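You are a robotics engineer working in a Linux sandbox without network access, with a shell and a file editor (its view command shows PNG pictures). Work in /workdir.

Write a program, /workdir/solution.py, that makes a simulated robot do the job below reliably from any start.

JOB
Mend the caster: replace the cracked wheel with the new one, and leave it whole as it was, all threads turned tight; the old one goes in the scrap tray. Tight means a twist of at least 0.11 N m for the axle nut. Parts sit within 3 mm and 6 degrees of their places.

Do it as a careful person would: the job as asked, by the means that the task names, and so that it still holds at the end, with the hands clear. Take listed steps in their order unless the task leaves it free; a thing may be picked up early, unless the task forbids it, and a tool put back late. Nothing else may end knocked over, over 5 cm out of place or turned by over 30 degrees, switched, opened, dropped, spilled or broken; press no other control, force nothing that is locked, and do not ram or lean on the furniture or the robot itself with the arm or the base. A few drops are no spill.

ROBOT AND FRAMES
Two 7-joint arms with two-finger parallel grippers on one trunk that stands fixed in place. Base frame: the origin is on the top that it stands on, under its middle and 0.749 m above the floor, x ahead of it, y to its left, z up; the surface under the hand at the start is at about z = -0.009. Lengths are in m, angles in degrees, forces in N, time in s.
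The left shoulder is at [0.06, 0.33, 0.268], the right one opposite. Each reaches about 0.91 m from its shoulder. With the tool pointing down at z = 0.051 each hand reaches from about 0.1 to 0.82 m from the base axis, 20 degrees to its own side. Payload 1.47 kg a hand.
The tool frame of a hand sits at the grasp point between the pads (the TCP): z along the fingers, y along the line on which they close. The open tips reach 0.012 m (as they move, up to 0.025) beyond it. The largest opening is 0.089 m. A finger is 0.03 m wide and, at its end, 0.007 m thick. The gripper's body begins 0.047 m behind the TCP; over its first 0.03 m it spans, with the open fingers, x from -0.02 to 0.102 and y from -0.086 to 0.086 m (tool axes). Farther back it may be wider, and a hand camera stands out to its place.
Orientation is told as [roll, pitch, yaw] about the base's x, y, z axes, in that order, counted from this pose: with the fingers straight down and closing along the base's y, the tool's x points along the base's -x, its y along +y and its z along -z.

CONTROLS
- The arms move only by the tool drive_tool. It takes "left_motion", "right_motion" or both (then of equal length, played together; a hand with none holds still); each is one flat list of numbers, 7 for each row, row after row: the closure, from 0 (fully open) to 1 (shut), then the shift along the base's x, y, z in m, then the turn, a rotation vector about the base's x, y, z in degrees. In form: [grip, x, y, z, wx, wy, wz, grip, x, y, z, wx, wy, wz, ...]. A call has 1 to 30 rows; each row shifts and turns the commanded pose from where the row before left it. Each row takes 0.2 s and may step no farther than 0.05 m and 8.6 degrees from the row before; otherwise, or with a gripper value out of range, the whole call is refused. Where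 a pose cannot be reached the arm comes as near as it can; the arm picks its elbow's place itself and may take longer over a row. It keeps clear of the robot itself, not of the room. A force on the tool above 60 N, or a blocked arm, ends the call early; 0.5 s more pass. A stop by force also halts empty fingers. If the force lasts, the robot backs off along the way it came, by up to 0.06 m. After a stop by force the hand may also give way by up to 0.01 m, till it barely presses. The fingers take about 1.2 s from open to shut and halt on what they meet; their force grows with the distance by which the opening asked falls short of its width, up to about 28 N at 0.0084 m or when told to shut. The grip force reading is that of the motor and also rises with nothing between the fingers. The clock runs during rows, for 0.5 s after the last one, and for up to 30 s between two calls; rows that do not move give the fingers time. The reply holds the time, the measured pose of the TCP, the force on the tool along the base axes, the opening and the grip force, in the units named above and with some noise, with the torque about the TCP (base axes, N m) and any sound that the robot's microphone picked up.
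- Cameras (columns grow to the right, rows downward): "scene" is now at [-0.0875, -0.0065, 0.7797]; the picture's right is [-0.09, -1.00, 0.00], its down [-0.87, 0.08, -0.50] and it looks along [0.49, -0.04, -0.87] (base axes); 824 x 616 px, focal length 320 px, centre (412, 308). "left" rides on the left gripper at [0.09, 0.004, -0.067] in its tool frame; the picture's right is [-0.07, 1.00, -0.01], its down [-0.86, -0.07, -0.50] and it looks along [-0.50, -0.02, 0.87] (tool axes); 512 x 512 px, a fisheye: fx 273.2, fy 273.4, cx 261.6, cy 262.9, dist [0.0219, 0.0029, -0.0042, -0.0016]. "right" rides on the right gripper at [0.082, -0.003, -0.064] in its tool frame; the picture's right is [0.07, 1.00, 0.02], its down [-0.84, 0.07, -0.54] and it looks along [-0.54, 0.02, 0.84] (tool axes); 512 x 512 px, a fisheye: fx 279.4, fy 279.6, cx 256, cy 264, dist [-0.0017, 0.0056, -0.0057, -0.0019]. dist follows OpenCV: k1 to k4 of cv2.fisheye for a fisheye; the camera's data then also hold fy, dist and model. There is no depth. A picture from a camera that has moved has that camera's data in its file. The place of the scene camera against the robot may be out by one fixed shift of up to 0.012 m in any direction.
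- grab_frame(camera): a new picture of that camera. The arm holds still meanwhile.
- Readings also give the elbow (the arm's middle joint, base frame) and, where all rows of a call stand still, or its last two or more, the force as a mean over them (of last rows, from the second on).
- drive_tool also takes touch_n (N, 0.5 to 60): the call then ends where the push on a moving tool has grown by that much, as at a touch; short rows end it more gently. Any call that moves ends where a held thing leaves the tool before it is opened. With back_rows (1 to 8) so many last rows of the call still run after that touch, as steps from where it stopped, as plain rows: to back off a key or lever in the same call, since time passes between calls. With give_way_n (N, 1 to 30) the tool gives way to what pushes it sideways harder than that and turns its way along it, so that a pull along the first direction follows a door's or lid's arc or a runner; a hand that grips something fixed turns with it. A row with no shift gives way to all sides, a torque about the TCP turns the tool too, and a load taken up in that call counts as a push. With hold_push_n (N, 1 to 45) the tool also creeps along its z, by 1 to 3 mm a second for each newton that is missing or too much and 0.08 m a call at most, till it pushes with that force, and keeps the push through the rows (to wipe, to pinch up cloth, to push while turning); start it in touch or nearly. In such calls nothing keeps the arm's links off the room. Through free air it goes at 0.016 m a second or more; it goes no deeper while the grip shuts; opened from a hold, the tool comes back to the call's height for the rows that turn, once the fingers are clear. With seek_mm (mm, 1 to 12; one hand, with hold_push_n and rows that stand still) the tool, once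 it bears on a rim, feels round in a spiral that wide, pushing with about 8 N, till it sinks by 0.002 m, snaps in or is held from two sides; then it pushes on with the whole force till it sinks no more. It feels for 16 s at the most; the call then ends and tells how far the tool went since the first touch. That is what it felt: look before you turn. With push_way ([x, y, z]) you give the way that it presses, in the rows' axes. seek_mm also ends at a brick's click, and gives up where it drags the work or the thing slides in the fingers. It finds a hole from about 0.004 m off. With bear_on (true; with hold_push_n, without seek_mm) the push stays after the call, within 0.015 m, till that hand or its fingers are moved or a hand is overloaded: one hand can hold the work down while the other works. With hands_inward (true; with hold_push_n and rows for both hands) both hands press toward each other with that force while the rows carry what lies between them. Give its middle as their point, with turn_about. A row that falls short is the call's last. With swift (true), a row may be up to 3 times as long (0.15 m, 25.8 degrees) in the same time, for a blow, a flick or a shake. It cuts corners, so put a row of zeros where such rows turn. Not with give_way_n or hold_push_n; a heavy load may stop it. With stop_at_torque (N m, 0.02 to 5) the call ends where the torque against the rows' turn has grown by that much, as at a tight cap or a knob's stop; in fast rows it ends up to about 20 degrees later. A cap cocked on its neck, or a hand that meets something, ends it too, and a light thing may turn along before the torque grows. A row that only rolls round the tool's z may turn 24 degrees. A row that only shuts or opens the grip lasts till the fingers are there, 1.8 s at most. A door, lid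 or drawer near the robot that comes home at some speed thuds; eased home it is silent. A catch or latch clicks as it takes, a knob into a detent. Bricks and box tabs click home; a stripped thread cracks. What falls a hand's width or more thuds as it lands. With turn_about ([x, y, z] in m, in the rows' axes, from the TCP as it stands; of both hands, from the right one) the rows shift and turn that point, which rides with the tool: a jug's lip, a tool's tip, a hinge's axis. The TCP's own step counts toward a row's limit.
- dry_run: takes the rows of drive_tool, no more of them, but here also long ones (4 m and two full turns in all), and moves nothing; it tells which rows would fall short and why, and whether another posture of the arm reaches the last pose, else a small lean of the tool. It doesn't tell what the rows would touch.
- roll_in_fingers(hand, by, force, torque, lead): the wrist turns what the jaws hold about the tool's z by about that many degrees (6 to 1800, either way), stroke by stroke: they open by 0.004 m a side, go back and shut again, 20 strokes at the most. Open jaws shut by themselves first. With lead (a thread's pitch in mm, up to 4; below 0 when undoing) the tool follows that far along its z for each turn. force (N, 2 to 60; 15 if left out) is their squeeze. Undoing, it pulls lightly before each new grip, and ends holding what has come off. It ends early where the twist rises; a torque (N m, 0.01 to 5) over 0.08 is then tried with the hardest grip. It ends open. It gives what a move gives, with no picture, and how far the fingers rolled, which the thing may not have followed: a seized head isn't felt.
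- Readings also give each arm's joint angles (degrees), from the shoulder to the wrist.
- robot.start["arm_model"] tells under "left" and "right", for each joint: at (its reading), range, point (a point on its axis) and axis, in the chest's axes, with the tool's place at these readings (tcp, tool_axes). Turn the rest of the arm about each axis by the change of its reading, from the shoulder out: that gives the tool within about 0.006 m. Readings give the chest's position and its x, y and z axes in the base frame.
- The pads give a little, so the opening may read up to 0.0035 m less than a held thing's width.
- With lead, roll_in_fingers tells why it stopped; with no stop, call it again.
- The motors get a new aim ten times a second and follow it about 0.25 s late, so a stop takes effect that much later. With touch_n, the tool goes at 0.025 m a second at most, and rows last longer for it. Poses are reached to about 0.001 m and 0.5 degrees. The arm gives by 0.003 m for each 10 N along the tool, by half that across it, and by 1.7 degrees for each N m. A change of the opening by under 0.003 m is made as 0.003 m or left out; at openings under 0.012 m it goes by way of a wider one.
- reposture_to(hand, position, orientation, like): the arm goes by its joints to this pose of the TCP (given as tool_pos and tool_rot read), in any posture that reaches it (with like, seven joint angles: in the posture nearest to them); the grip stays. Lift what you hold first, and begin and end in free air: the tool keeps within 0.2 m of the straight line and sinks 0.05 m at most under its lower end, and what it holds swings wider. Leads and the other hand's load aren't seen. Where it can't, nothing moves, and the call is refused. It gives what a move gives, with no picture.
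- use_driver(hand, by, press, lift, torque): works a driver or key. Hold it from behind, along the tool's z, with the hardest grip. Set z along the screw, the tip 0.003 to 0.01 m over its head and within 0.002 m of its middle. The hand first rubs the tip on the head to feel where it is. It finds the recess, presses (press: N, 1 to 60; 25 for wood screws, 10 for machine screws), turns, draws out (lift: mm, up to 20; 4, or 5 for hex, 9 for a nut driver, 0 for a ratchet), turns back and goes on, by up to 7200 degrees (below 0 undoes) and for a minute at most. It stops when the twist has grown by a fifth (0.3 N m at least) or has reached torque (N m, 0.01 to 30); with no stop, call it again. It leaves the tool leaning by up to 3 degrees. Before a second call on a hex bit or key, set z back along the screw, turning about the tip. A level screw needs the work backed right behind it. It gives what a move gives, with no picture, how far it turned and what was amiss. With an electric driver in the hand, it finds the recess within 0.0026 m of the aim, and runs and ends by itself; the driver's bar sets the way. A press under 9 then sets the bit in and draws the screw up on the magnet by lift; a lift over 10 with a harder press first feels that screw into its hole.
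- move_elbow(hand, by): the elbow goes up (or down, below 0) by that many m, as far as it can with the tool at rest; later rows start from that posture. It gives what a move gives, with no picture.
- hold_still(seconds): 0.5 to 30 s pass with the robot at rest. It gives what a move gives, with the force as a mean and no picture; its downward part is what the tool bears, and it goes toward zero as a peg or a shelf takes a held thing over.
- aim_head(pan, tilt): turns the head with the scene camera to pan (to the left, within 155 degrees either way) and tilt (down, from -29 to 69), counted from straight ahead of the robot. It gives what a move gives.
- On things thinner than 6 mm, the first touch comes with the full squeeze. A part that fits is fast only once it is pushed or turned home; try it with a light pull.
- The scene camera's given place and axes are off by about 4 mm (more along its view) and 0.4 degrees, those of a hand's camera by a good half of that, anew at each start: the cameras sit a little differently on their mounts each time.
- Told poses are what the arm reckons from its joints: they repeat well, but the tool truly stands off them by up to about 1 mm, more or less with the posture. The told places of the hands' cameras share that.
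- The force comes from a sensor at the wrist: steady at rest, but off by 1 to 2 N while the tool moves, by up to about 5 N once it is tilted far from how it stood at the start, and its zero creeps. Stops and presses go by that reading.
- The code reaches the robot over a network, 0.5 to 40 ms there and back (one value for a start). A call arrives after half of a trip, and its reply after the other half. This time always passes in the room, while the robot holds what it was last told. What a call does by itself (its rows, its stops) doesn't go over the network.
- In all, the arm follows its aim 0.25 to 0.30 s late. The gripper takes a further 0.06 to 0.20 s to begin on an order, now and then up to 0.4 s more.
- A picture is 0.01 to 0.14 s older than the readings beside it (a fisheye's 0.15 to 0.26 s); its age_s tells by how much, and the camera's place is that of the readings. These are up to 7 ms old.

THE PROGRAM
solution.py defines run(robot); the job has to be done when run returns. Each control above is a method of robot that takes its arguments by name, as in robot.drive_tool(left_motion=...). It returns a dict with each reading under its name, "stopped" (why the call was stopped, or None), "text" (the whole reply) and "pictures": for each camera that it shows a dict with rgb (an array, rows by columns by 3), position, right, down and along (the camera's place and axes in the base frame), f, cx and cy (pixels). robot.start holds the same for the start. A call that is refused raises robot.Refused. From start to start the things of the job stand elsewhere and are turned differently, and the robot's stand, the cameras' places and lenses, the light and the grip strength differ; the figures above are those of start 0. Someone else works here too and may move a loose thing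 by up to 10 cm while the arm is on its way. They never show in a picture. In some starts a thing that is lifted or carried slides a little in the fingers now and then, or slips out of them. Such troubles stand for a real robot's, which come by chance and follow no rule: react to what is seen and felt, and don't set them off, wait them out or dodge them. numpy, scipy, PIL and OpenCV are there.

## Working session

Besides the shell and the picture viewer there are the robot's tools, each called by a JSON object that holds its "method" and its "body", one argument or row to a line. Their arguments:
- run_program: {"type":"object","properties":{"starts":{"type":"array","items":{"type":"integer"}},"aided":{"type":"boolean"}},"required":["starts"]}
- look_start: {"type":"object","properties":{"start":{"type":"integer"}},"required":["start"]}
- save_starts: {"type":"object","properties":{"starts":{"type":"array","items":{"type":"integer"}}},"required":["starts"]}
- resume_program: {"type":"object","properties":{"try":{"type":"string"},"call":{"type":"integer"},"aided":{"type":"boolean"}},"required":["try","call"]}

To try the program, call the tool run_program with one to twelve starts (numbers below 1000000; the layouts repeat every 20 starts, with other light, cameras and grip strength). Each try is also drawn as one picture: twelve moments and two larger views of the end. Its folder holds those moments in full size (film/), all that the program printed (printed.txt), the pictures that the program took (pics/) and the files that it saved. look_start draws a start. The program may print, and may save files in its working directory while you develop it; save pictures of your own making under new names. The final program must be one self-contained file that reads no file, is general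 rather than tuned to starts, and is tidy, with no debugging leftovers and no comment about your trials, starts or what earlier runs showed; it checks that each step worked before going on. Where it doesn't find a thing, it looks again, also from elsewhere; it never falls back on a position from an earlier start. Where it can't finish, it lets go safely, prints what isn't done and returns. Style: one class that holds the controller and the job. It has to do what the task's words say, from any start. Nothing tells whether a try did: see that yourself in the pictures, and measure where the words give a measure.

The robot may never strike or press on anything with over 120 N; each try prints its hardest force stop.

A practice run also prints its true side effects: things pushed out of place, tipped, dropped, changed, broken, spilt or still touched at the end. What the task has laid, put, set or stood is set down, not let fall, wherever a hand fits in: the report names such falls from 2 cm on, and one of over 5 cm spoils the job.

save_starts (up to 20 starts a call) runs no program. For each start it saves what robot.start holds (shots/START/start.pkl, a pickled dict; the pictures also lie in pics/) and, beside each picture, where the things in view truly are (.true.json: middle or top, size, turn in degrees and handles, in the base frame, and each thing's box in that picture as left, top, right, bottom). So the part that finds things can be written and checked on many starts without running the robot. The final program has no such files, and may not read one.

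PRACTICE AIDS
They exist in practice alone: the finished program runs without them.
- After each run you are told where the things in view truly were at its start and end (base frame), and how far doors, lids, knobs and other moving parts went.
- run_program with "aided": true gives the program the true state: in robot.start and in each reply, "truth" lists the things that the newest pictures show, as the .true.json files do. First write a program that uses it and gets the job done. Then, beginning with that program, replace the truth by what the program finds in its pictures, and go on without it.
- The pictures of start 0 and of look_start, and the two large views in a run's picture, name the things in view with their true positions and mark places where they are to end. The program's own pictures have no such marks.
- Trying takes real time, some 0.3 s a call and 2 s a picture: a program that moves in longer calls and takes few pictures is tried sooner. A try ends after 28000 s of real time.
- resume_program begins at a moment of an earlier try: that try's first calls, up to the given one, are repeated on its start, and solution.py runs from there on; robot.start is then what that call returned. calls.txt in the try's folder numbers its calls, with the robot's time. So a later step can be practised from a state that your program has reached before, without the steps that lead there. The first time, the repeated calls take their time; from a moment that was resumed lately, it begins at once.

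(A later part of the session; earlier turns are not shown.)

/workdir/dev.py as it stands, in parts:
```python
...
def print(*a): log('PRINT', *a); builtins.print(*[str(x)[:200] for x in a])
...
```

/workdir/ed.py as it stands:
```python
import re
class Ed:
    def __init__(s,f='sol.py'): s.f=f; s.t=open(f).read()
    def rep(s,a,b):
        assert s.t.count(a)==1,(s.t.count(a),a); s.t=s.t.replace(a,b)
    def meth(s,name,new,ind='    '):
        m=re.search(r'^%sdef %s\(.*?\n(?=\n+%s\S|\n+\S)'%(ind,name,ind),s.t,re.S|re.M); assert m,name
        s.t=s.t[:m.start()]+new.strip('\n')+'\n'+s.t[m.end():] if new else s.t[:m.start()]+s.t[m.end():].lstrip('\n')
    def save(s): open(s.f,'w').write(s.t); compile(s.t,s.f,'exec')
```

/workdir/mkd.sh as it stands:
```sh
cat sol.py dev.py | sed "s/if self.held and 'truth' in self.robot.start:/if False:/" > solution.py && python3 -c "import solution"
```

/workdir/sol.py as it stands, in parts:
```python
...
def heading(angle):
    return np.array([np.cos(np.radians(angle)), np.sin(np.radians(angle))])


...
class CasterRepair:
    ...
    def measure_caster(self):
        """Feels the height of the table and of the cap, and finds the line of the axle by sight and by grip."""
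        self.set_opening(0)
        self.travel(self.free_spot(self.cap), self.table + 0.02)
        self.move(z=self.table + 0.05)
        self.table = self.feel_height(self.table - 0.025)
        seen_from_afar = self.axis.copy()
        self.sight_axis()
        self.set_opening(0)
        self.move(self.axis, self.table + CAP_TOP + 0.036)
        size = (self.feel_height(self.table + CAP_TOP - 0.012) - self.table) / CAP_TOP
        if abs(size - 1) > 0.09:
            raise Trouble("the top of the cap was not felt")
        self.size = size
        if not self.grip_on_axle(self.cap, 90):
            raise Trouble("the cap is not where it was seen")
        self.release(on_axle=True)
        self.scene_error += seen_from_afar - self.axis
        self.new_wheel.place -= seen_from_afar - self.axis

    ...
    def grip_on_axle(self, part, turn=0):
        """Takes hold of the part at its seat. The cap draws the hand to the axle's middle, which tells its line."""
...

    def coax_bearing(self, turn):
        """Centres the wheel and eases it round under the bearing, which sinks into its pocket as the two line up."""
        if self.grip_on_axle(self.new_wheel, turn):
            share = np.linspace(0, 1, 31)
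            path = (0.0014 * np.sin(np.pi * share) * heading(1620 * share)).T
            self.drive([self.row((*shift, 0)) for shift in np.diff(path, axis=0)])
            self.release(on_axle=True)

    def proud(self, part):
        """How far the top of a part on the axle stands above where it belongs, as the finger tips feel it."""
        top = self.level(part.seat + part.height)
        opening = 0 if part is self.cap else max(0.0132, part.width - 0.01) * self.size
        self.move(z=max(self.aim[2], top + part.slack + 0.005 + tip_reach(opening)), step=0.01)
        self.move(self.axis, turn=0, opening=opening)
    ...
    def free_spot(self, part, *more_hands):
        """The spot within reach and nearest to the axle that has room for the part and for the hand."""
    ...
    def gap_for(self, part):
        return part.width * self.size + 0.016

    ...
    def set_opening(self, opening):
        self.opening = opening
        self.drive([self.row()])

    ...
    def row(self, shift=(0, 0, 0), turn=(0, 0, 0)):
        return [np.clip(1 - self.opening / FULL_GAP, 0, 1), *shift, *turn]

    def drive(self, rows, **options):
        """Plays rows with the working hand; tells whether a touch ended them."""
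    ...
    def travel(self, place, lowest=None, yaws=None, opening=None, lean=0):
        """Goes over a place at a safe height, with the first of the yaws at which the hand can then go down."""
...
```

{"method": "run_program", "body": {
  "starts": [240,241,242,243,244,245,246,247,248,249,250,251],
  "aided": false
}}

```text
start 240: the program ran to its end; ended at 852 s after 359 calls; force stops 0; side effects: none; picture: runs/047_start240/film.png
truly, at the start (base frame, m): new wheel middle [0.055, -0.145, 0.006], turned 89.0 degrees; thread guard middle [0.264, -0.085, 0.068], turned -86.0 degrees; thick washer middle [0.264, -0.085, 0.085], turned -86.0 degrees; axle nut middle [0.264, -0.085, 0.093], turned -86.0 degrees; axle cap middle [0.264, -0.085, 0.108], turned -86.0 degrees; cracked wheel middle [0.264, -0.085, 0.046], turned -86.0 degrees; scrap top [0.272, 0.121, -0.005], turned -87.0 degrees; caster leaflet middle [0.511, -0.347, 0.123], turned -80.0 degrees; scrap tray middle [0.272, 0.121, 0.009], turned -87.0 degrees; duct tape middle [0.558, 0.083, 0.014], turned -82.0 degrees; washer rest middle [0.253, -0.396, -0.002], turned -27.0 degrees; rubber mallet middle [0.533, 0.447, 0.018], turned -59.0 degrees
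truly, at the end (base frame, m): new wheel middle [0.265, -0.086, 0.046], turned -30.0 degrees; thread guard middle [0.265, -0.085, 0.068], turned -171.0 degrees; axle spacer middle [0.264, -0.086, 0.078], turned -86.0 degrees; thick washer middle [0.264, -0.086, 0.085], turned -86.0 degrees; axle cap middle [0.264, -0.085, 0.108], turned -91.0 degrees; cracked wheel middle [0.271, 0.123, 0.01], turned -86.0 degrees; scrap top [0.272, 0.121, -0.005], turned -87.0 degrees; scrap tray middle [0.272, 0.121, 0.009], turned -87.0 degrees
The caster is mended and the cracked wheel lies in the scrap tray.

start 241: the program ran to its end; ended at 857 s after 375 calls; force stops 0; side effects: none; picture: runs/047_start241/film.png
truly, at the start (base frame, m): new wheel middle [0.224, -0.172, 0.015], turned 164.0 degrees; thread guard middle [0.307, -0.015, 0.077], turned -94.0 degrees; thick washer middle [0.307, -0.015, 0.094], turned -94.0 degrees; axle nut middle [0.307, -0.015, 0.102], turned -94.0 degrees; axle cap middle [0.307, -0.015, 0.117], turned -94.0 degrees; cracked wheel middle [0.307, -0.015, 0.055], turned -94.0 degrees; scrap top [0.339, 0.185, 0.004], turned -94.0 degrees; scrap tray middle [0.339, 0.185, 0.018], turned -94.0 degrees; caster leaflet middle [0.522, -0.348, 0.129], turned -107.0 degrees
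truly, at the end (base frame, m): new wheel middle [0.307, -0.015, 0.055], turned -123.0 degrees; thread guard middle [0.307, -0.015, 0.077], turned 53.0 degrees; axle spacer middle [0.307, -0.015, 0.087], turned -91.0 degrees; thick washer middle [0.307, -0.016, 0.094], turned -88.0 degrees; axle nut middle [0.307, -0.015, 0.102], turned -119.0 degrees; axle cap middle [0.307, -0.015, 0.117], turned -115.0 degrees; cracked wheel middle [0.337, 0.186, 0.019], turned -94.0 degrees; scrap top [0.339, 0.185, 0.004], turned -94.0 degrees; scrap tray middle [0.339, 0.185, 0.018], turned -94.0 degrees
Trying again to fit the guard: the fingers missed the guard.
The caster is mended and the cracked wheel lies in the scrap tray.

start 242: the program ran to its end; ended at 903 s after 374 calls; force stops 0; side effects: none; picture: runs/047_start242/film.png
truly, at the start (base frame, m): 
truly, at the end (base frame, m): new wheel middle [0.222, -0.14, 0.047], turned 135.0 degrees; thread guard middle [0.222, -0.14, 0.07], turned -84.0 degrees; thick washer middle [0.222, -0.14, 0.086], turned 136.0 degrees; axle cap middle [0.222, -0.14, 0.109], turned 52.0 degrees; cracked wheel middle [0.221, 0.111, 0.012], turned -85.0 degrees; scrap top [0.22, 0.105, -0.004], turned -81.0 degrees; scrap tray middle [0.22, 0.105, 0.01], turned -81.0 degrees
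Trying again to fit the washer: the fingers missed the washer.
The caster is mended and the cracked wheel lies in the scrap tray.

start 243: the program ran to its end; ended at 923 s after 364 calls; force stops 0; side effects: none; picture: runs/047_start243/film.png
truly, at the start (base frame, m): new wheel middle [-0.011, -0.178, 0.005], turned -75.0 degrees; thread guard middle [0.188, -0.118, 0.066], turned -95.0 degrees; thick washer middle [0.188, -0.118, 0.083], turned -95.0 degrees; axle nut middle [0.188, -0.118, 0.091], turned -95.0 degrees; axle cap middle [0.188, -0.118, 0.105], turned -95.0 degrees; cracked wheel middle [0.188, -0.118, 0.045], turned -95.0 degrees; scrap top [0.237, 0.103, -0.006], turned -88.0 degrees; duct tape middle [0.514, 0.047, 0.015], turned -123.0 degrees; caster leaflet middle [0.402, -0.433, 0.115], turned -80.0 degrees; rubber mallet middle [0.538, 0.371, 0.019], turned -72.0 degrees; scrap tray middle [0.237, 0.103, 0.008], turned -88.0 degrees
truly, at the end (base frame, m): new wheel middle [0.189, -0.117, 0.045], turned 75.0 degrees; thread guard middle [0.187, -0.118, 0.066], turned 176.0 degrees; thick washer middle [0.187, -0.118, 0.083], turned -95.0 degrees; axle cap middle [0.188, -0.118, 0.105], turned -53.0 degrees; cracked wheel middle [0.237, 0.104, 0.01], turned -95.0 degrees; scrap top [0.237, 0.103, -0.006], turned -88.0 degrees; scrap tray middle [0.237, 0.103, 0.008], turned -88.0 degrees
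The caster is mended and the cracked wheel lies in the scrap tray.

start 244: the program ran to its end; ended at 977 s after 402 calls; force stops 0; side effects: none; picture: runs/047_start244/film.png
truly, at the start (base frame, m): new wheel middle [0.18, -0.182, 0.014], turned -93.0 degrees; thread guard middle [0.286, -0.129, 0.073], turned -95.0 degrees; thick washer middle [0.286, -0.129, 0.089], turned -95.0 degrees; axle nut middle [0.286, -0.129, 0.097], turned -95.0 degrees; axle cap middle [0.286, -0.129, 0.111], turned -95.0 degrees; cracked wheel middle [0.286, -0.129, 0.052], turned -95.0 degrees; scrap top [0.332, 0.077, 0.003], turned -87.0 degrees; duct tape middle [0.596, 0.052, 0.025], turned -145.0 degrees; caster leaflet middle [0.469, -0.465, 0.133], turned -93.0 degrees; scrap tray middle [0.332, 0.077, 0.015], turned -87.0 degrees; rubber mallet middle [0.6, 0.345, 0.028], turned -106.0 degrees; washer rest middle [0.218, -0.467, 0.007], turned -45.0 degrees
truly, at the end (base frame, m): new wheel middle [0.286, -0.129, 0.052], turned 12.0 degrees; thread guard middle [0.287, -0.129, 0.073], turned -95.0 degrees; axle spacer middle [0.286, -0.129, 0.083], turned -95.0 degrees; thick washer middle [0.286, -0.129, 0.089], turned -99.0 degrees; axle nut middle [0.286, -0.129, 0.097], turned 30.0 degrees; axle cap middle [0.286, -0.129, 0.111], turned -91.0 degrees; cracked wheel middle [0.328, 0.08, 0.018], turned -95.0 degrees; scrap top [0.332, 0.077, 0.003], turned -87.0 degrees; scrap tray middle [0.332, 0.077, 0.016], turned -87.0 degrees
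Trying again to fit the bearing: the bearing does not stand where it was.
The caster is mended and the cracked wheel lies in the scrap tray.

start 245: the program ran to its end; ended at 998 s after 382 calls; force stops 0; side effects: none; picture: runs/047_start245/film.png
truly, at the start (base frame, m): new wheel middle [0.261, -0.319, 0.008], turned -22.0 degrees; thread guard middle [0.256, -0.128, 0.068], turned -87.0 degrees; thick washer middle [0.256, -0.128, 0.084], turned -87.0 degrees; axle nut middle [0.256, -0.128, 0.092], turned -87.0 degrees; axle cap middle [0.256, -0.128, 0.107], turned -87.0 degrees; cracked wheel middle [0.256, -0.128, 0.047], turned -87.0 degrees; scrap top [0.272, 0.103, -0.003], turned -89.0 degrees; duct tape middle [0.542, 0.068, 0.018], turned -119.0 degrees; scrap tray middle [0.272, 0.103, 0.01], turned -89.0 degrees; caster leaflet middle [0.565, -0.347, 0.123], turned -90.0 degrees; rubber mallet middle [0.51, 0.379, 0.02], turned -130.0 degrees; washer rest middle [0.259, -0.499, 0.001], turned -142.0 degrees
truly, at the end (base frame, m): new wheel middle [0.257, -0.129, 0.047], turned -96.0 degrees; thread guard middle [0.257, -0.129, 0.068], turned -176.0 degrees; thick washer middle [0.256, -0.129, 0.084], turned -87.0 degrees; axle cap middle [0.256, -0.128, 0.107], turned -91.0 degrees; cracked wheel middle [0.274, 0.105, 0.012], turned -87.0 degrees; scrap top [0.273, 0.102, -0.003], turned -89.0 degrees; scrap tray middle [0.273, 0.102, 0.01], turned -89.0 degrees
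The caster is mended and the cracked wheel lies in the scrap tray.

start 246: the program ran to its end; ended at 863 s after 372 calls; force stops 0; side effects: none; picture: runs/047_start246/film.png
truly, at the start (base frame, m): new wheel middle [0.317, -0.238, 0.011], turned 97.0 degrees; thread guard middle [0.298, -0.031, 0.074], turned -92.0 degrees; thick washer middle [0.298, -0.031, 0.09], turned -92.0 degrees; axle nut middle [0.298, -0.031, 0.098], turned -92.0 degrees; axle cap middle [0.298, -0.031, 0.114], turned -92.0 degrees; cracked wheel middle [0.298, -0.031, 0.051], turned -92.0 degrees; scrap top [0.33, 0.196, -0.001], turned -96.0 degrees; caster leaflet middle [0.538, -0.297, 0.124], turned -101.0 degrees; scrap tray middle [0.33, 0.196, 0.012], turned -96.0 degrees; rubber mallet middle [0.63, 0.428, 0.024], turned -116.0 degrees; duct tape middle [0.63, 0.112, 0.019], turned -66.0 degrees; washer rest middle [0.325, -0.416, 0.002], turned 72.0 degrees
truly, at the end (base frame, m): new wheel middle [0.298, -0.031, 0.051], turned 141.0 degrees; thread guard middle [0.298, -0.03, 0.074], turned -92.0 degrees; thick washer middle [0.298, -0.03, 0.09], turned -91.0 degrees; axle cap middle [0.298, -0.031, 0.114], turned -110.0 degrees; cracked wheel middle [0.327, 0.198, 0.015], turned -91.0 degrees; scrap top [0.33, 0.196, -0.001], turned -96.0 degrees; scrap tray middle [0.33, 0.196, 0.012], turned -96.0 degrees
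Trying again to take off the washer: the washer slipped out of the fingers.
The caster is mended and the cracked wheel lies in the scrap tray.

start 247: the program ran to its end; ended at 878 s after 432 calls; force stops 1, the hardest at 60 N; side effects: none; picture: runs/047_start247/film.png
truly, at the start (base frame, m): new wheel middle [0.153, -0.206, 0.006], turned -85.0 degrees; thread guard middle [0.305, -0.088, 0.067], turned -96.0 degrees; thick washer middle [0.305, -0.088, 0.083], turned -96.0 degrees; axle nut middle [0.305, -0.088, 0.091], turned -96.0 degrees; axle cap middle [0.305, -0.088, 0.106], turned -96.0 degrees; cracked wheel middle [0.305, -0.088, 0.045], turned -96.0 degrees; scrap top [0.357, 0.129, -0.005], turned -109.0 degrees; scrap tray middle [0.357, 0.129, 0.008], turned -109.0 degrees; caster leaflet middle [0.537, -0.314, 0.125], turned -96.0 degrees; rubber mallet middle [0.645, 0.349, 0.02], turned -132.0 degrees; duct tape middle [0.641, 0.044, 0.016], turned 86.0 degrees
truly, at the end (base frame, m): wheel bearing middle [0.304, -0.087, 0.029], turned -87.0 degrees; new wheel middle [0.132, -0.093, 0.006], turned 180.0 degrees; wheel bearing middle [0.132, -0.093, 0.022], turned -87.0 degrees; thread guard middle [0.418, 0.368, -0.003], turned -96.0 degrees; axle spacer middle [0.354, 0.299, -0.005], turned -96.0 degrees; thick washer middle [0.425, 0.276, -0.007], turned -2.0 degrees; axle nut middle [0.279, -0.255, -0.004], turned -90.0 degrees; axle cap middle [0.203, 0.048, -0.001], turned -125.0 degrees; cracked wheel middle [0.359, 0.132, 0.01], turned -96.0 degrees; scrap top [0.359, 0.128, -0.005], turned -109.0 degrees; scrap tray middle [0.359, 0.128, 0.008], turned -109.0 degrees
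Trying again to take off the washer: the washer slipped out of the fingers.
Trying again to fit the new wheel: the fingers missed the new wheel.
Trying again to fit the bearing: a move was cut short (stopped in row 25 (left hand): the force on the tool passed its limit at 60 N (the readings are from after the stop); the commanded pose is now the measured one).
Trying again to fit the bearing: the finger tips met nothing where they should.
Trying again to fit the bearing: the finger tips met nothing where they should.
Trying again to fit the bearing: the finger tips met nothing where they should.
Trying again to fit the bearing: the finger tips met nothing where they should.
Stopped, because the finger tips met nothing where they should. Not done: fit the bearing; fit the guard; fit the spacer; fit the washer; fit the nut; fit the cap; see that the cracked wheel still lies in the tray.

start 248: the program ran to its end; ended at 969 s after 419 calls; force stops 0; side effects: none; picture: runs/047_start248/film.png
truly, at the start (base frame, m): new wheel middle [0.327, -0.329, 0.01], turned 86.0 degrees; thread guard middle [0.295, -0.138, 0.07], turned -85.0 degrees; thick washer middle [0.295, -0.138, 0.086], turned -85.0 degrees; axle nut middle [0.295, -0.138, 0.094], turned -85.0 degrees; axle cap middle [0.295, -0.138, 0.109], turned -85.0 degrees; cracked wheel middle [0.295, -0.138, 0.048], turned -85.0 degrees; scrap top [0.303, 0.092, -0.002], turned -88.0 degrees; scrap tray middle [0.303, 0.092, 0.011], turned -88.0 degrees; rubber mallet middle [0.532, 0.338, 0.023], turned -121.0 degrees; duct tape middle [0.625, 0.119, 0.019], turned -103.0 degrees; caster leaflet middle [0.601, -0.358, 0.134], turned -85.0 degrees; washer rest middle [0.289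, -0.521, 0.002], turned -32.0 degrees
truly, at the end (base frame, m): new wheel middle [0.295, -0.138, 0.048], turned 85.0 degrees; thread guard middle [0.295, -0.138, 0.07], turned -85.0 degrees; thick washer middle [0.294, -0.138, 0.086], turned -85.0 degrees; axle nut middle [0.295, -0.138, 0.094], turned 26.0 degrees; axle cap middle [0.295, -0.138, 0.109], turned -98.0 degrees; cracked wheel middle [0.305, 0.095, 0.013], turned -86.0 degrees; scrap top [0.303, 0.092, -0.002], turned -88.0 degrees
Trying again to lay the cracked wheel in the scrap tray: the cracked wheel slipped out of the fingers.
Trying again to fit the bearing: the bearing slipped out of the fingers.
The caster is mended and the cracked wheel lies in the scrap tray.

start 249: the program ran to its end; ended at 973 s after 365 calls; force stops 0; side effects: none; picture: runs/047_start249/film.png
truly, at the start (base frame, m): new wheel middle [0.188, -0.21, 0.014], turned 163.0 degrees; thread guard middle [0.222, -0.054, 0.076], turned -96.0 degrees; thick washer middle [0.222, -0.054, 0.093], turned -96.0 degrees; axle nut middle [0.222, -0.054, 0.101], turned -96.0 degrees; axle cap middle [0.222, -0.054, 0.116], turned -96.0 degrees; cracked wheel middle [0.222, -0.054, 0.054], turned -96.0 degrees; scrap top [0.271, 0.154, 0.003], turned -95.0 degrees; caster leaflet middle [0.475, -0.322, 0.141], turned -103.0 degrees; scrap tray middle [0.271, 0.154, 0.016], turned -95.0 degrees; duct tape middle [0.569, 0.078, 0.025], turned -111.0 degrees; washer rest middle [0.208, -0.403, 0.006], turned 113.0 degrees
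truly, at the end (base frame, m): new wheel middle [0.223, -0.054, 0.054], turned 73.0 degrees; thread guard middle [0.222, -0.054, 0.076], turned 174.0 degrees; axle spacer middle [0.222, -0.054, 0.086], turned 173.0 degrees; thick washer middle [0.222, -0.054, 0.093], turned -97.0 degrees; axle cap middle [0.222, -0.054, 0.116], turned -175.0 degrees; cracked wheel middle [0.269, 0.155, 0.018], turned -96.0 degrees; scrap top [0.271, 0.154, 0.003], turned -95.0 degrees; scrap tray middle [0.271, 0.154, 0.016], turned -95.0 degrees
The caster is mended and the cracked wheel lies in the scrap tray.

start 250: the program ran to its end; ended at 1043 s after 465 calls; force stops 0; side effects: none; picture: runs/047_start250/film.png
truly, at the start (base frame, m): new wheel middle [0.163, -0.093, 0.005], turned 121.0 degrees; thread guard middle [0.278, -0.026, 0.066], turned -93.0 degrees; thick washer middle [0.278, -0.026, 0.082], turned -93.0 degrees; axle nut middle [0.278, -0.026, 0.09], turned -93.0 degrees; axle cap middle [0.278, -0.026, 0.104], turned -93.0 degrees; cracked wheel middle [0.278, -0.026, 0.044], turned -93.0 degrees; scrap top [0.315, 0.183, -0.005], turned -101.0 degrees; caster leaflet middle [0.468, -0.296, 0.119], turned -101.0 degrees; scrap tray middle [0.315, 0.183, 0.009], turned -101.0 degrees
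truly, at the end (base frame, m): new wheel middle [0.278, -0.027, 0.044], turned -180.0 degrees; thread guard middle [0.278, -0.027, 0.066], turned -176.0 degrees; axle spacer middle [0.278, -0.027, 0.076], turned -87.0 degrees; thick washer middle [0.278, -0.027, 0.082], turned -172.0 degrees; axle nut middle [0.278, -0.026, 0.09], turned -66.0 degrees; axle cap middle [0.278, -0.026, 0.104], turned -96.0 degrees; cracked wheel middle [0.318, 0.183, 0.01], turned -93.0 degrees; scrap top [0.315, 0.183, -0.005], turned -101.0 degrees; scrap tray middle [0.315, 0.183, 0.009], turned -101.0 degrees
Trying again to fit the washer: the washer slipped out of the fingers.
Trying again to fit the nut: the nut does not stand where it was.
The caster is mended and the cracked wheel lies in the scrap tray.

start 251: the program ran to its end; ended at 926 s after 386 calls; force stops 0; side effects: none; picture: runs/047_start251/film.png
truly, at the start (base frame, m): new wheel middle [0.291, -0.126, 0.013], turned -83.0 degrees; thread guard middle [0.245, 0.031, 0.072], turned -85.0 degrees; thick washer middle [0.245, 0.031, 0.088], turned -85.0 degrees; axle nut middle [0.245, 0.031, 0.096], turned -85.0 degrees; axle cap middle [0.245, 0.031, 0.111], turned -85.0 degrees; cracked wheel middle [0.245, 0.031, 0.051], turned -85.0 degrees; scrap top [0.244, 0.234, 0.002], turned -86.0 degrees; caster leaflet middle [0.483, -0.181, 0.124], turned -87.0 degrees; scrap tray middle [0.244, 0.234, 0.016], turned -86.0 degrees; duct tape middle [0.543, 0.203, 0.024], turned -29.0 degrees
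truly, at the end (base frame, m): new wheel middle [0.245, 0.03, 0.051], turned 6.0 degrees; thread guard middle [0.245, 0.031, 0.072], turned -90.0 degrees; thick washer middle [0.245, 0.031, 0.088], turned -91.0 degrees; axle cap middle [0.245, 0.031, 0.111], turned 12.0 degrees; cracked wheel middle [0.241, 0.237, 0.017], turned 50.0 degrees; scrap top [0.244, 0.234, 0.002], turned -86.0 degrees
The caster is mended and the cracked wheel lies in the scrap tray.
```

```bash
cd /workdir && sed -n 195,330p runs/047_start247/calls.txt | awk '{printf "%s %s %s | ", $1,$2,substr($4,1,4)} END{print ""}'; grep -n "force" runs/047_start247/calls.txt | head
```

```text
195 492.3 grab | 196 492.4 dry_ | 197 493.6 driv | 198 494.7 hold | 199 494.7 grab | 200 496.5 dry_ | 201 497.7 driv | 202 498.7 hold | 203 498.7 grab | 204 498.8 dry_ | 205 499.9 driv | 206 500.9 hold | 207 500.9 grab | 208 502.0 dry_ | 209 506.2 driv | 210 507.7 driv | 211 509.6 driv | 212 511.0 driv | 213 512.7 driv | 214 514.7 driv | 215 514.7 grab | 216 514.9 dry_ | 217 518.6 driv | 218 521.1 driv | 219 523.5 driv | 220 526.4 driv | 221 527.6 driv | 222 529.1 driv | 223 530.1 hold | 224 530.2 grab | 225 532.7 driv | 226 532.8 dry_ | 227 536.5 driv | 228 539.2 driv | 229 541.1 driv | 230 543.0 driv | 231 544.8 driv | 232 547.0 driv | 233 547.1 grab | 234 547.2 dry_ | 235 551.7 driv | 236 554.2 driv | 237 556.6 driv | 238 559.2 driv | 239 560.3 driv | 240 562.2 driv | 241 563.3 hold | 242 563.3 grab | 243 565.5 driv | 244 565.5 dry_ | 245 569.6 driv | 246 572.2 driv | 247 573.9 driv | 248 575.2 driv | 249 577.0 driv | 250 579.3 driv | 251 579.3 grab | 252 579.4 dry_ | 253 584.0 driv | 254 586.3 driv | 255 588.8 driv | 256 591.4 driv | 257 592.5 driv | 258 594.2 driv | 259 595.3 hold | 260 595.3 grab | 261 597.8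 driv | 262 597.9 dry_ | 263 602.0 driv | 264 604.7 driv | 265 606.6 driv | 266 608.0 driv | 267 609.7 driv | 268 612.4 driv | 269 612.5 grab | 270 612.6 dry_ | 271 615.0 driv | 272 617.1 driv | 273 619.5 driv | 274 622.2 driv | 275 623.3 driv | 276 626.5 driv | 277 626.5 dry_ | 278 627.3 driv | 279 628.4 driv | 280 629.4 hold | 281 629.5 grab | 282 630.6 hold | 283 630.6 grab | 284 631.8 driv | 285 631.8 dry_ | 286 635.2 driv | 287 636.3 driv | 288 637.3 hold | 289 637.4 grab | 290 639.6 driv | 291 640.3 driv | 292 642.3 driv | 293 643.8 driv | 294 645.2 driv | 295 645.2 grab | 296 648.6 driv | 297 648.7 dry_ | 298 652.9 driv | 299 652.9 grab | 300 653.1 dry_ | 301 657.3 driv | 302 658.5 driv | 303 659.5 hold | 304 659.5 grab | 305 660.8 driv | 306 660.8 dry_ | 307 661.6 driv | 308 662.7 driv | 309 663.7 hold | 310 663.8 grab | 311 666.0 driv | 312 666.7 driv | 313 668.7 driv | 314 670.0 driv | 315 673.4 driv | 316 673.4 dry_ | 317 676.4 driv | 318 677.3 driv | 319 678.0 driv | 320 678.8 driv | 321 679.5 driv | 322 680.3 driv | 323 681.0 driv | 324 681.8 driv | 325 688.3 driv | 326 690.9 driv | 327 695.0 driv | 328 696.2 driv | 329 696.9 driv | 330 697.7 driv | 
```

View /workdir/runs/047_start247/film.png

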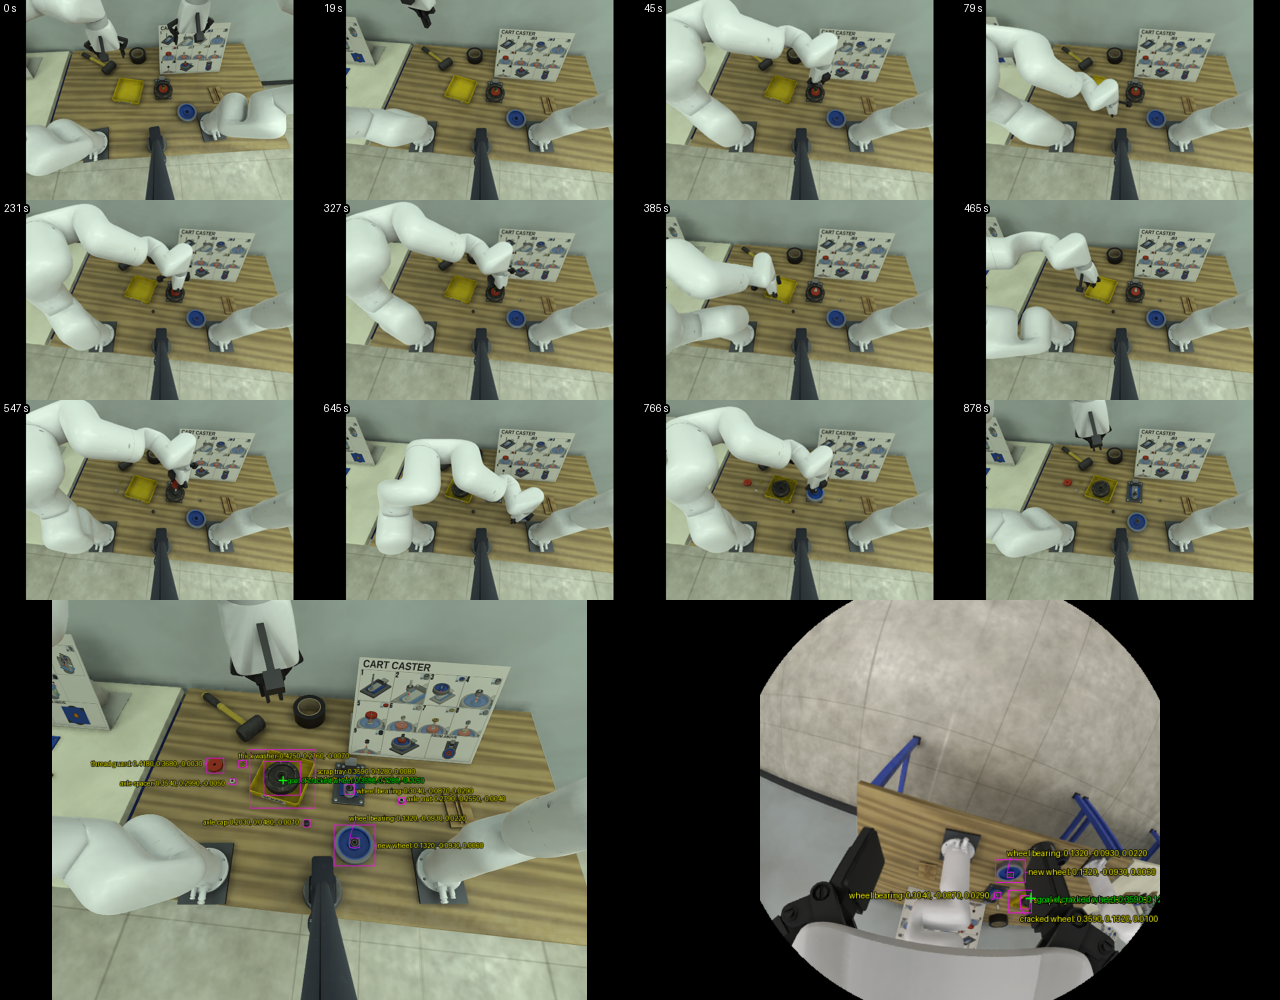

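```bash
cd /workdir && sed -n 330,432p runs/047_start247/calls.txt | awk '{printf "%s %s %s | ", $1,$2,substr($4,1,4)} END{print ""}'
cat > stub.py <<'EOF'
def run(robot):
    L=robot.start
    print({k:L[k] for k in ('clock','left_tool_pos','left_tool_rot','left_wrist_force','left_moment','left_finger_gap','left_grasp_force','stopped')}, [l for l in L['text'].split('\n') if 'heard' in l])
    for t in robot.grab_frame(camera='left')['truth']:
        if any(n in t['name'] for n in ('bearing','new wheel')): print(t['name'],t['centre'],t['tilt'])
EOF
cp stub.py solution.py
```

```text
330 697.7 driv | 331 698.9 driv | 332 700.0 driv | 333 701.0 driv | 334 702.1 driv | 335 702.9 driv | 336 705.1 driv | 337 707.4 driv | 338 707.5 dry_ | 339 710.8 driv | 340 713.1 driv | 341 714.2 hold | 342 714.2 grab | 343 715.6 driv | 344 716.4 driv | 345 718.1 driv | 346 719.5 driv | 347 722.8 driv | 348 722.8 dry_ | 349 727.5 driv | 350 728.9 driv | 351 733.0 driv | 352 739.0 driv | 353 740.1 driv | 354 741.3 driv | 355 742.2 driv | 356 743.5 driv | 357 744.2 driv | 358 746.6 driv | 359 748.5 driv | 360 748.6 dry_ | 361 751.5 driv | 362 753.5 driv | 363 755.4 driv | 364 757.3 driv | 365 763.8 driv | 366 765.0 driv | 367 766.3 driv | 368 767.6 driv | 369 768.4 driv | 370 770.7 driv | 371 772.6 driv | 372 772.6 dry_ | 373 775.6 driv | 374 777.5 driv | 375 779.5 driv | 376 780.8 driv | 377 786.2 driv | 378 787.7 hold | 379 787.7 grab | 380 790.8 driv | 381 790.9 dry_ | 382 792.8 driv | 383 795.2 driv | 384 797.5 driv | 385 799.9 driv | 386 800.8 driv | 387 802.8 driv | 388 804.3 driv | 389 805.0 driv | 390 806.0 driv | 391 807.7 driv | 392 807.8 dry_ | 393 810.7 driv | 394 812.6 driv | 395 814.6 driv | 396 816.3 driv | 397 818.7 driv | 398 820.0 driv | 399 821.3 driv | 400 822.1 driv | 401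 823.2 driv | 402 825.0 driv | 403 825.0 dry_ | 404 827.9 driv | 405 829.9 driv | 406 831.8 driv | 407 833.6 driv | 408 835.5 driv | 409 836.9 driv | 410 838.1 driv | 411 838.9 driv | 412 842.4 driv | 413 843.4 driv | 414 844.1 driv | 415 844.9 driv | 416 848.4 driv | 417 849.4 driv | 418 850.1 driv | 419 850.9 driv | 420 854.4 driv | 421 855.5 driv | 422 856.2 driv | 423 857.0 driv | 424 860.5 driv | 425 861.5 driv | 426 862.2 driv | 427 863.0 driv | 428 866.5 driv | 429 868.7 driv | 430 868.7 dry_ | 431 872.1 driv | 432 878.0 driv | 
```

{"method": "resume_program", "body": {
  "try": "047_start247",
  "call": 376,
  "aided": true
}}

```text
start 247: the program ran to its end; ended at 781 s after 1 calls; force stops 0; side effects: cw wheel is still touched; picture: runs/048_start247/film.png
truly, at the start (base frame, m): new wheel middle [0.153, -0.206, 0.006], turned -85.0 degrees; thread guard middle [0.305, -0.088, 0.067], turned -96.0 degrees; thick washer middle [0.305, -0.088, 0.083], turned -96.0 degrees; axle nut middle [0.305, -0.088, 0.091], turned -96.0 degrees; axle cap middle [0.305, -0.088, 0.106], turned -96.0 degrees; cracked wheel middle [0.305, -0.088, 0.045], turned -96.0 degrees; scrap top [0.357, 0.129, -0.005], turned -109.0 degrees; scrap tray middle [0.357, 0.129, 0.008], turned -109.0 degrees; caster leaflet middle [0.537, -0.314, 0.125], turned -96.0 degrees; rubber mallet middle [0.645, 0.349, 0.02], turned -132.0 degrees; duct tape middle [0.641, 0.044, 0.016], turned 86.0 degrees
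truly, at the end (base frame, m): new wheel middle [0.305, -0.087, 0.045], turned -179.0 degrees; wheel bearing middle [0.305, -0.088, 0.061], turned -88.0 degrees; thread guard middle [0.418, 0.368, -0.003], turned -96.0 degrees; axle spacer middle [0.354, 0.299, -0.005], turned -96.0 degrees; thick washer middle [0.425, 0.276, -0.007], turned -2.0 degrees; axle nut middle [0.279, -0.255, -0.004], turned -90.0 degrees; axle cap middle [0.203, 0.048, -0.001], turned -125.0 degrees; cracked wheel middle [0.359, 0.132, 0.01], turned -96.0 degrees; scrap top [0.359, 0.128, -0.005], turned -109.0 degrees; scrap tray middle [0.359, 0.128, 0.008], turned -109.0 degrees; caster leaflet middle [0.537, -0.314, 0.125], turned -96.0 degrees; washer rest middle [0.247, -0.433, -0.001], turned -89.0 degrees; duct tape middle [0.641, 0.044, 0.016], turned 86.0 degrees
{'clock': 780.8, 'left_tool_pos': [0.3047, -0.088, 0.0753], 'left_tool_rot': [0.0, 0.3, 120.3], 'left_wrist_force': [-0.1, 0.5, 0.9], 'left_moment': [-0.05, -0.02, 0.01], 'left_finger_gap': 0.0384, 'left_grasp_force': 27.5, 'stopped': None} []
new wheel [0.305, -0.087, 0.045] 0
wheel bearing [0.305, -0.088, 0.061] 0
```

{"method": "resume_program", "body": {
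  "try": "047_start247",
  "call": 377,
  "aided": true
}}

```text
start 247: the program ran to its end; ended at 786 s after 1 calls; force stops 1, the hardest at 60 N; side effects: cw wheel is still touched; picture: runs/049_start247/film.png
truly, at the start (base frame, m): new wheel middle [0.153, -0.206, 0.006], turned -85.0 degrees; thread guard middle [0.305, -0.088, 0.067], turned -96.0 degrees; thick washer middle [0.305, -0.088, 0.083], turned -96.0 degrees; axle nut middle [0.305, -0.088, 0.091], turned -96.0 degrees; axle cap middle [0.305, -0.088, 0.106], turned -96.0 degrees; cracked wheel middle [0.305, -0.088, 0.045], turned -96.0 degrees; scrap top [0.357, 0.129, -0.005], turned -109.0 degrees; scrap tray middle [0.357, 0.129, 0.008], turned -109.0 degrees; caster leaflet middle [0.537, -0.314, 0.125], turned -96.0 degrees; rubber mallet middle [0.645, 0.349, 0.02], turned -132.0 degrees; duct tape middle [0.641, 0.044, 0.016], turned 86.0 degrees
truly, at the end (base frame, m): new wheel middle [0.304, -0.087, 0.045], turned 179.0 degrees; wheel bearing middle [0.304, -0.087, 0.061], turned -92.0 degrees; thread guard middle [0.418, 0.368, -0.003], turned -96.0 degrees; axle spacer middle [0.354, 0.299, -0.005], turned -96.0 degrees; thick washer middle [0.425, 0.276, -0.007], turned -2.0 degrees; axle nut middle [0.279, -0.255, -0.004], turned -90.0 degrees; axle cap middle [0.203, 0.048, -0.001], turned -125.0 degrees; cracked wheel middle [0.359, 0.132, 0.01], turned -96.0 degrees; scrap top [0.359, 0.128, -0.005], turned -109.0 degrees; scrap tray middle [0.359, 0.128, 0.008], turned -109.0 degrees; caster leaflet middle [0.537, -0.314, 0.125], turned -96.0 degrees; washer rest middle [0.247, -0.433, -0.001], turned -89.0 degrees; duct tape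 middle [0.641, 0.044, 0.016], turned 86.0 degrees
{'clock': 786.2, 'left_tool_pos': [0.3049, -0.0899, 0.076], 'left_tool_rot': [0.3, 1.1, 120.2], 'left_wrist_force': [1.6, 0.5, 0.8], 'left_moment': [-0.05, -0.03, 0.01], 'left_finger_gap': 0.0389, 'left_grasp_force': 27.9, 'stopped': 'stopped in row 25 (left hand): the force on the tool passed its limit at 60 N (the readings are from after the stop); the commanded pose is now the measured one'} []
new wheel [0.304, -0.087, 0.045] 1
wheel bearing [0.304, -0.087, 0.061] 1
```

```bash
cd /workdir && cat > /tmp/e.py <<'EOF'
from ed import *
e=Ed()
e.meth('coax_bearing','''    def coax_bearing(self, turn):
        """Centres the wheel and eases it round under the bearing, which sinks into its pocket as the two line up."""
        if not self.grip_on_axle(self.new_wheel, turn):
            return
        share = np.linspace(0, 1, 31)
        path = (0.0014 * np.sin(np.pi * share) * heading(1620 * share)).T
        self.held = None  # the wheel stays on the axle, whatever happens
        try:
            self.drive([self.row((*shift, 0)) for shift in np.diff(path, axis=0)], touch_n=25)
        finally:
            self.set_opening(self.gap_for(self.new_wheel))
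            self.aim = self.tcp
''')
e.rep('''        self.set_opening(0)
        self.travel(self.free_spot(self.cap), self.table + 0.02)
''','''        self.travel(self.free_spot(self.cap), self.table + 0.02, opening=0)
''')
e.save()
EOF
PYTHONPATH=. python3 /tmp/e.py && diff sol_v6.py sol.py; bash mkd.sh
```

```text
482,483c482
<         self.set_opening(0)
<         self.travel(self.free_spot(self.cap), self.table + 0.02)
---
>         self.travel(self.free_spot(self.cap), self.table + 0.02, opening=0)
621,625c620,629
<         if self.grip_on_axle(self.new_wheel, turn):
<             share = np.linspace(0, 1, 31)
<             path = (0.0014 * np.sin(np.pi * share) * heading(1620 * share)).T
<             self.drive([self.row((*shift, 0)) for shift in np.diff(path, axis=0)])
<             self.release(on_axle=True)
---
>         if not self.grip_on_axle(self.new_wheel, turn):
>             return
>         share = np.linspace(0, 1, 31)
>         path = (0.0014 * np.sin(np.pi * share) * heading(1620 * share)).T
>         self.held = None  # the wheel stays on the axle, whatever happens
>         try:
>             self.drive([self.row((*shift, 0)) for shift in np.diff(path, axis=0)], touch_n=25)
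>         finally:
>             self.set_opening(self.gap_for(self.new_wheel))
>             self.aim = self.tcp
```

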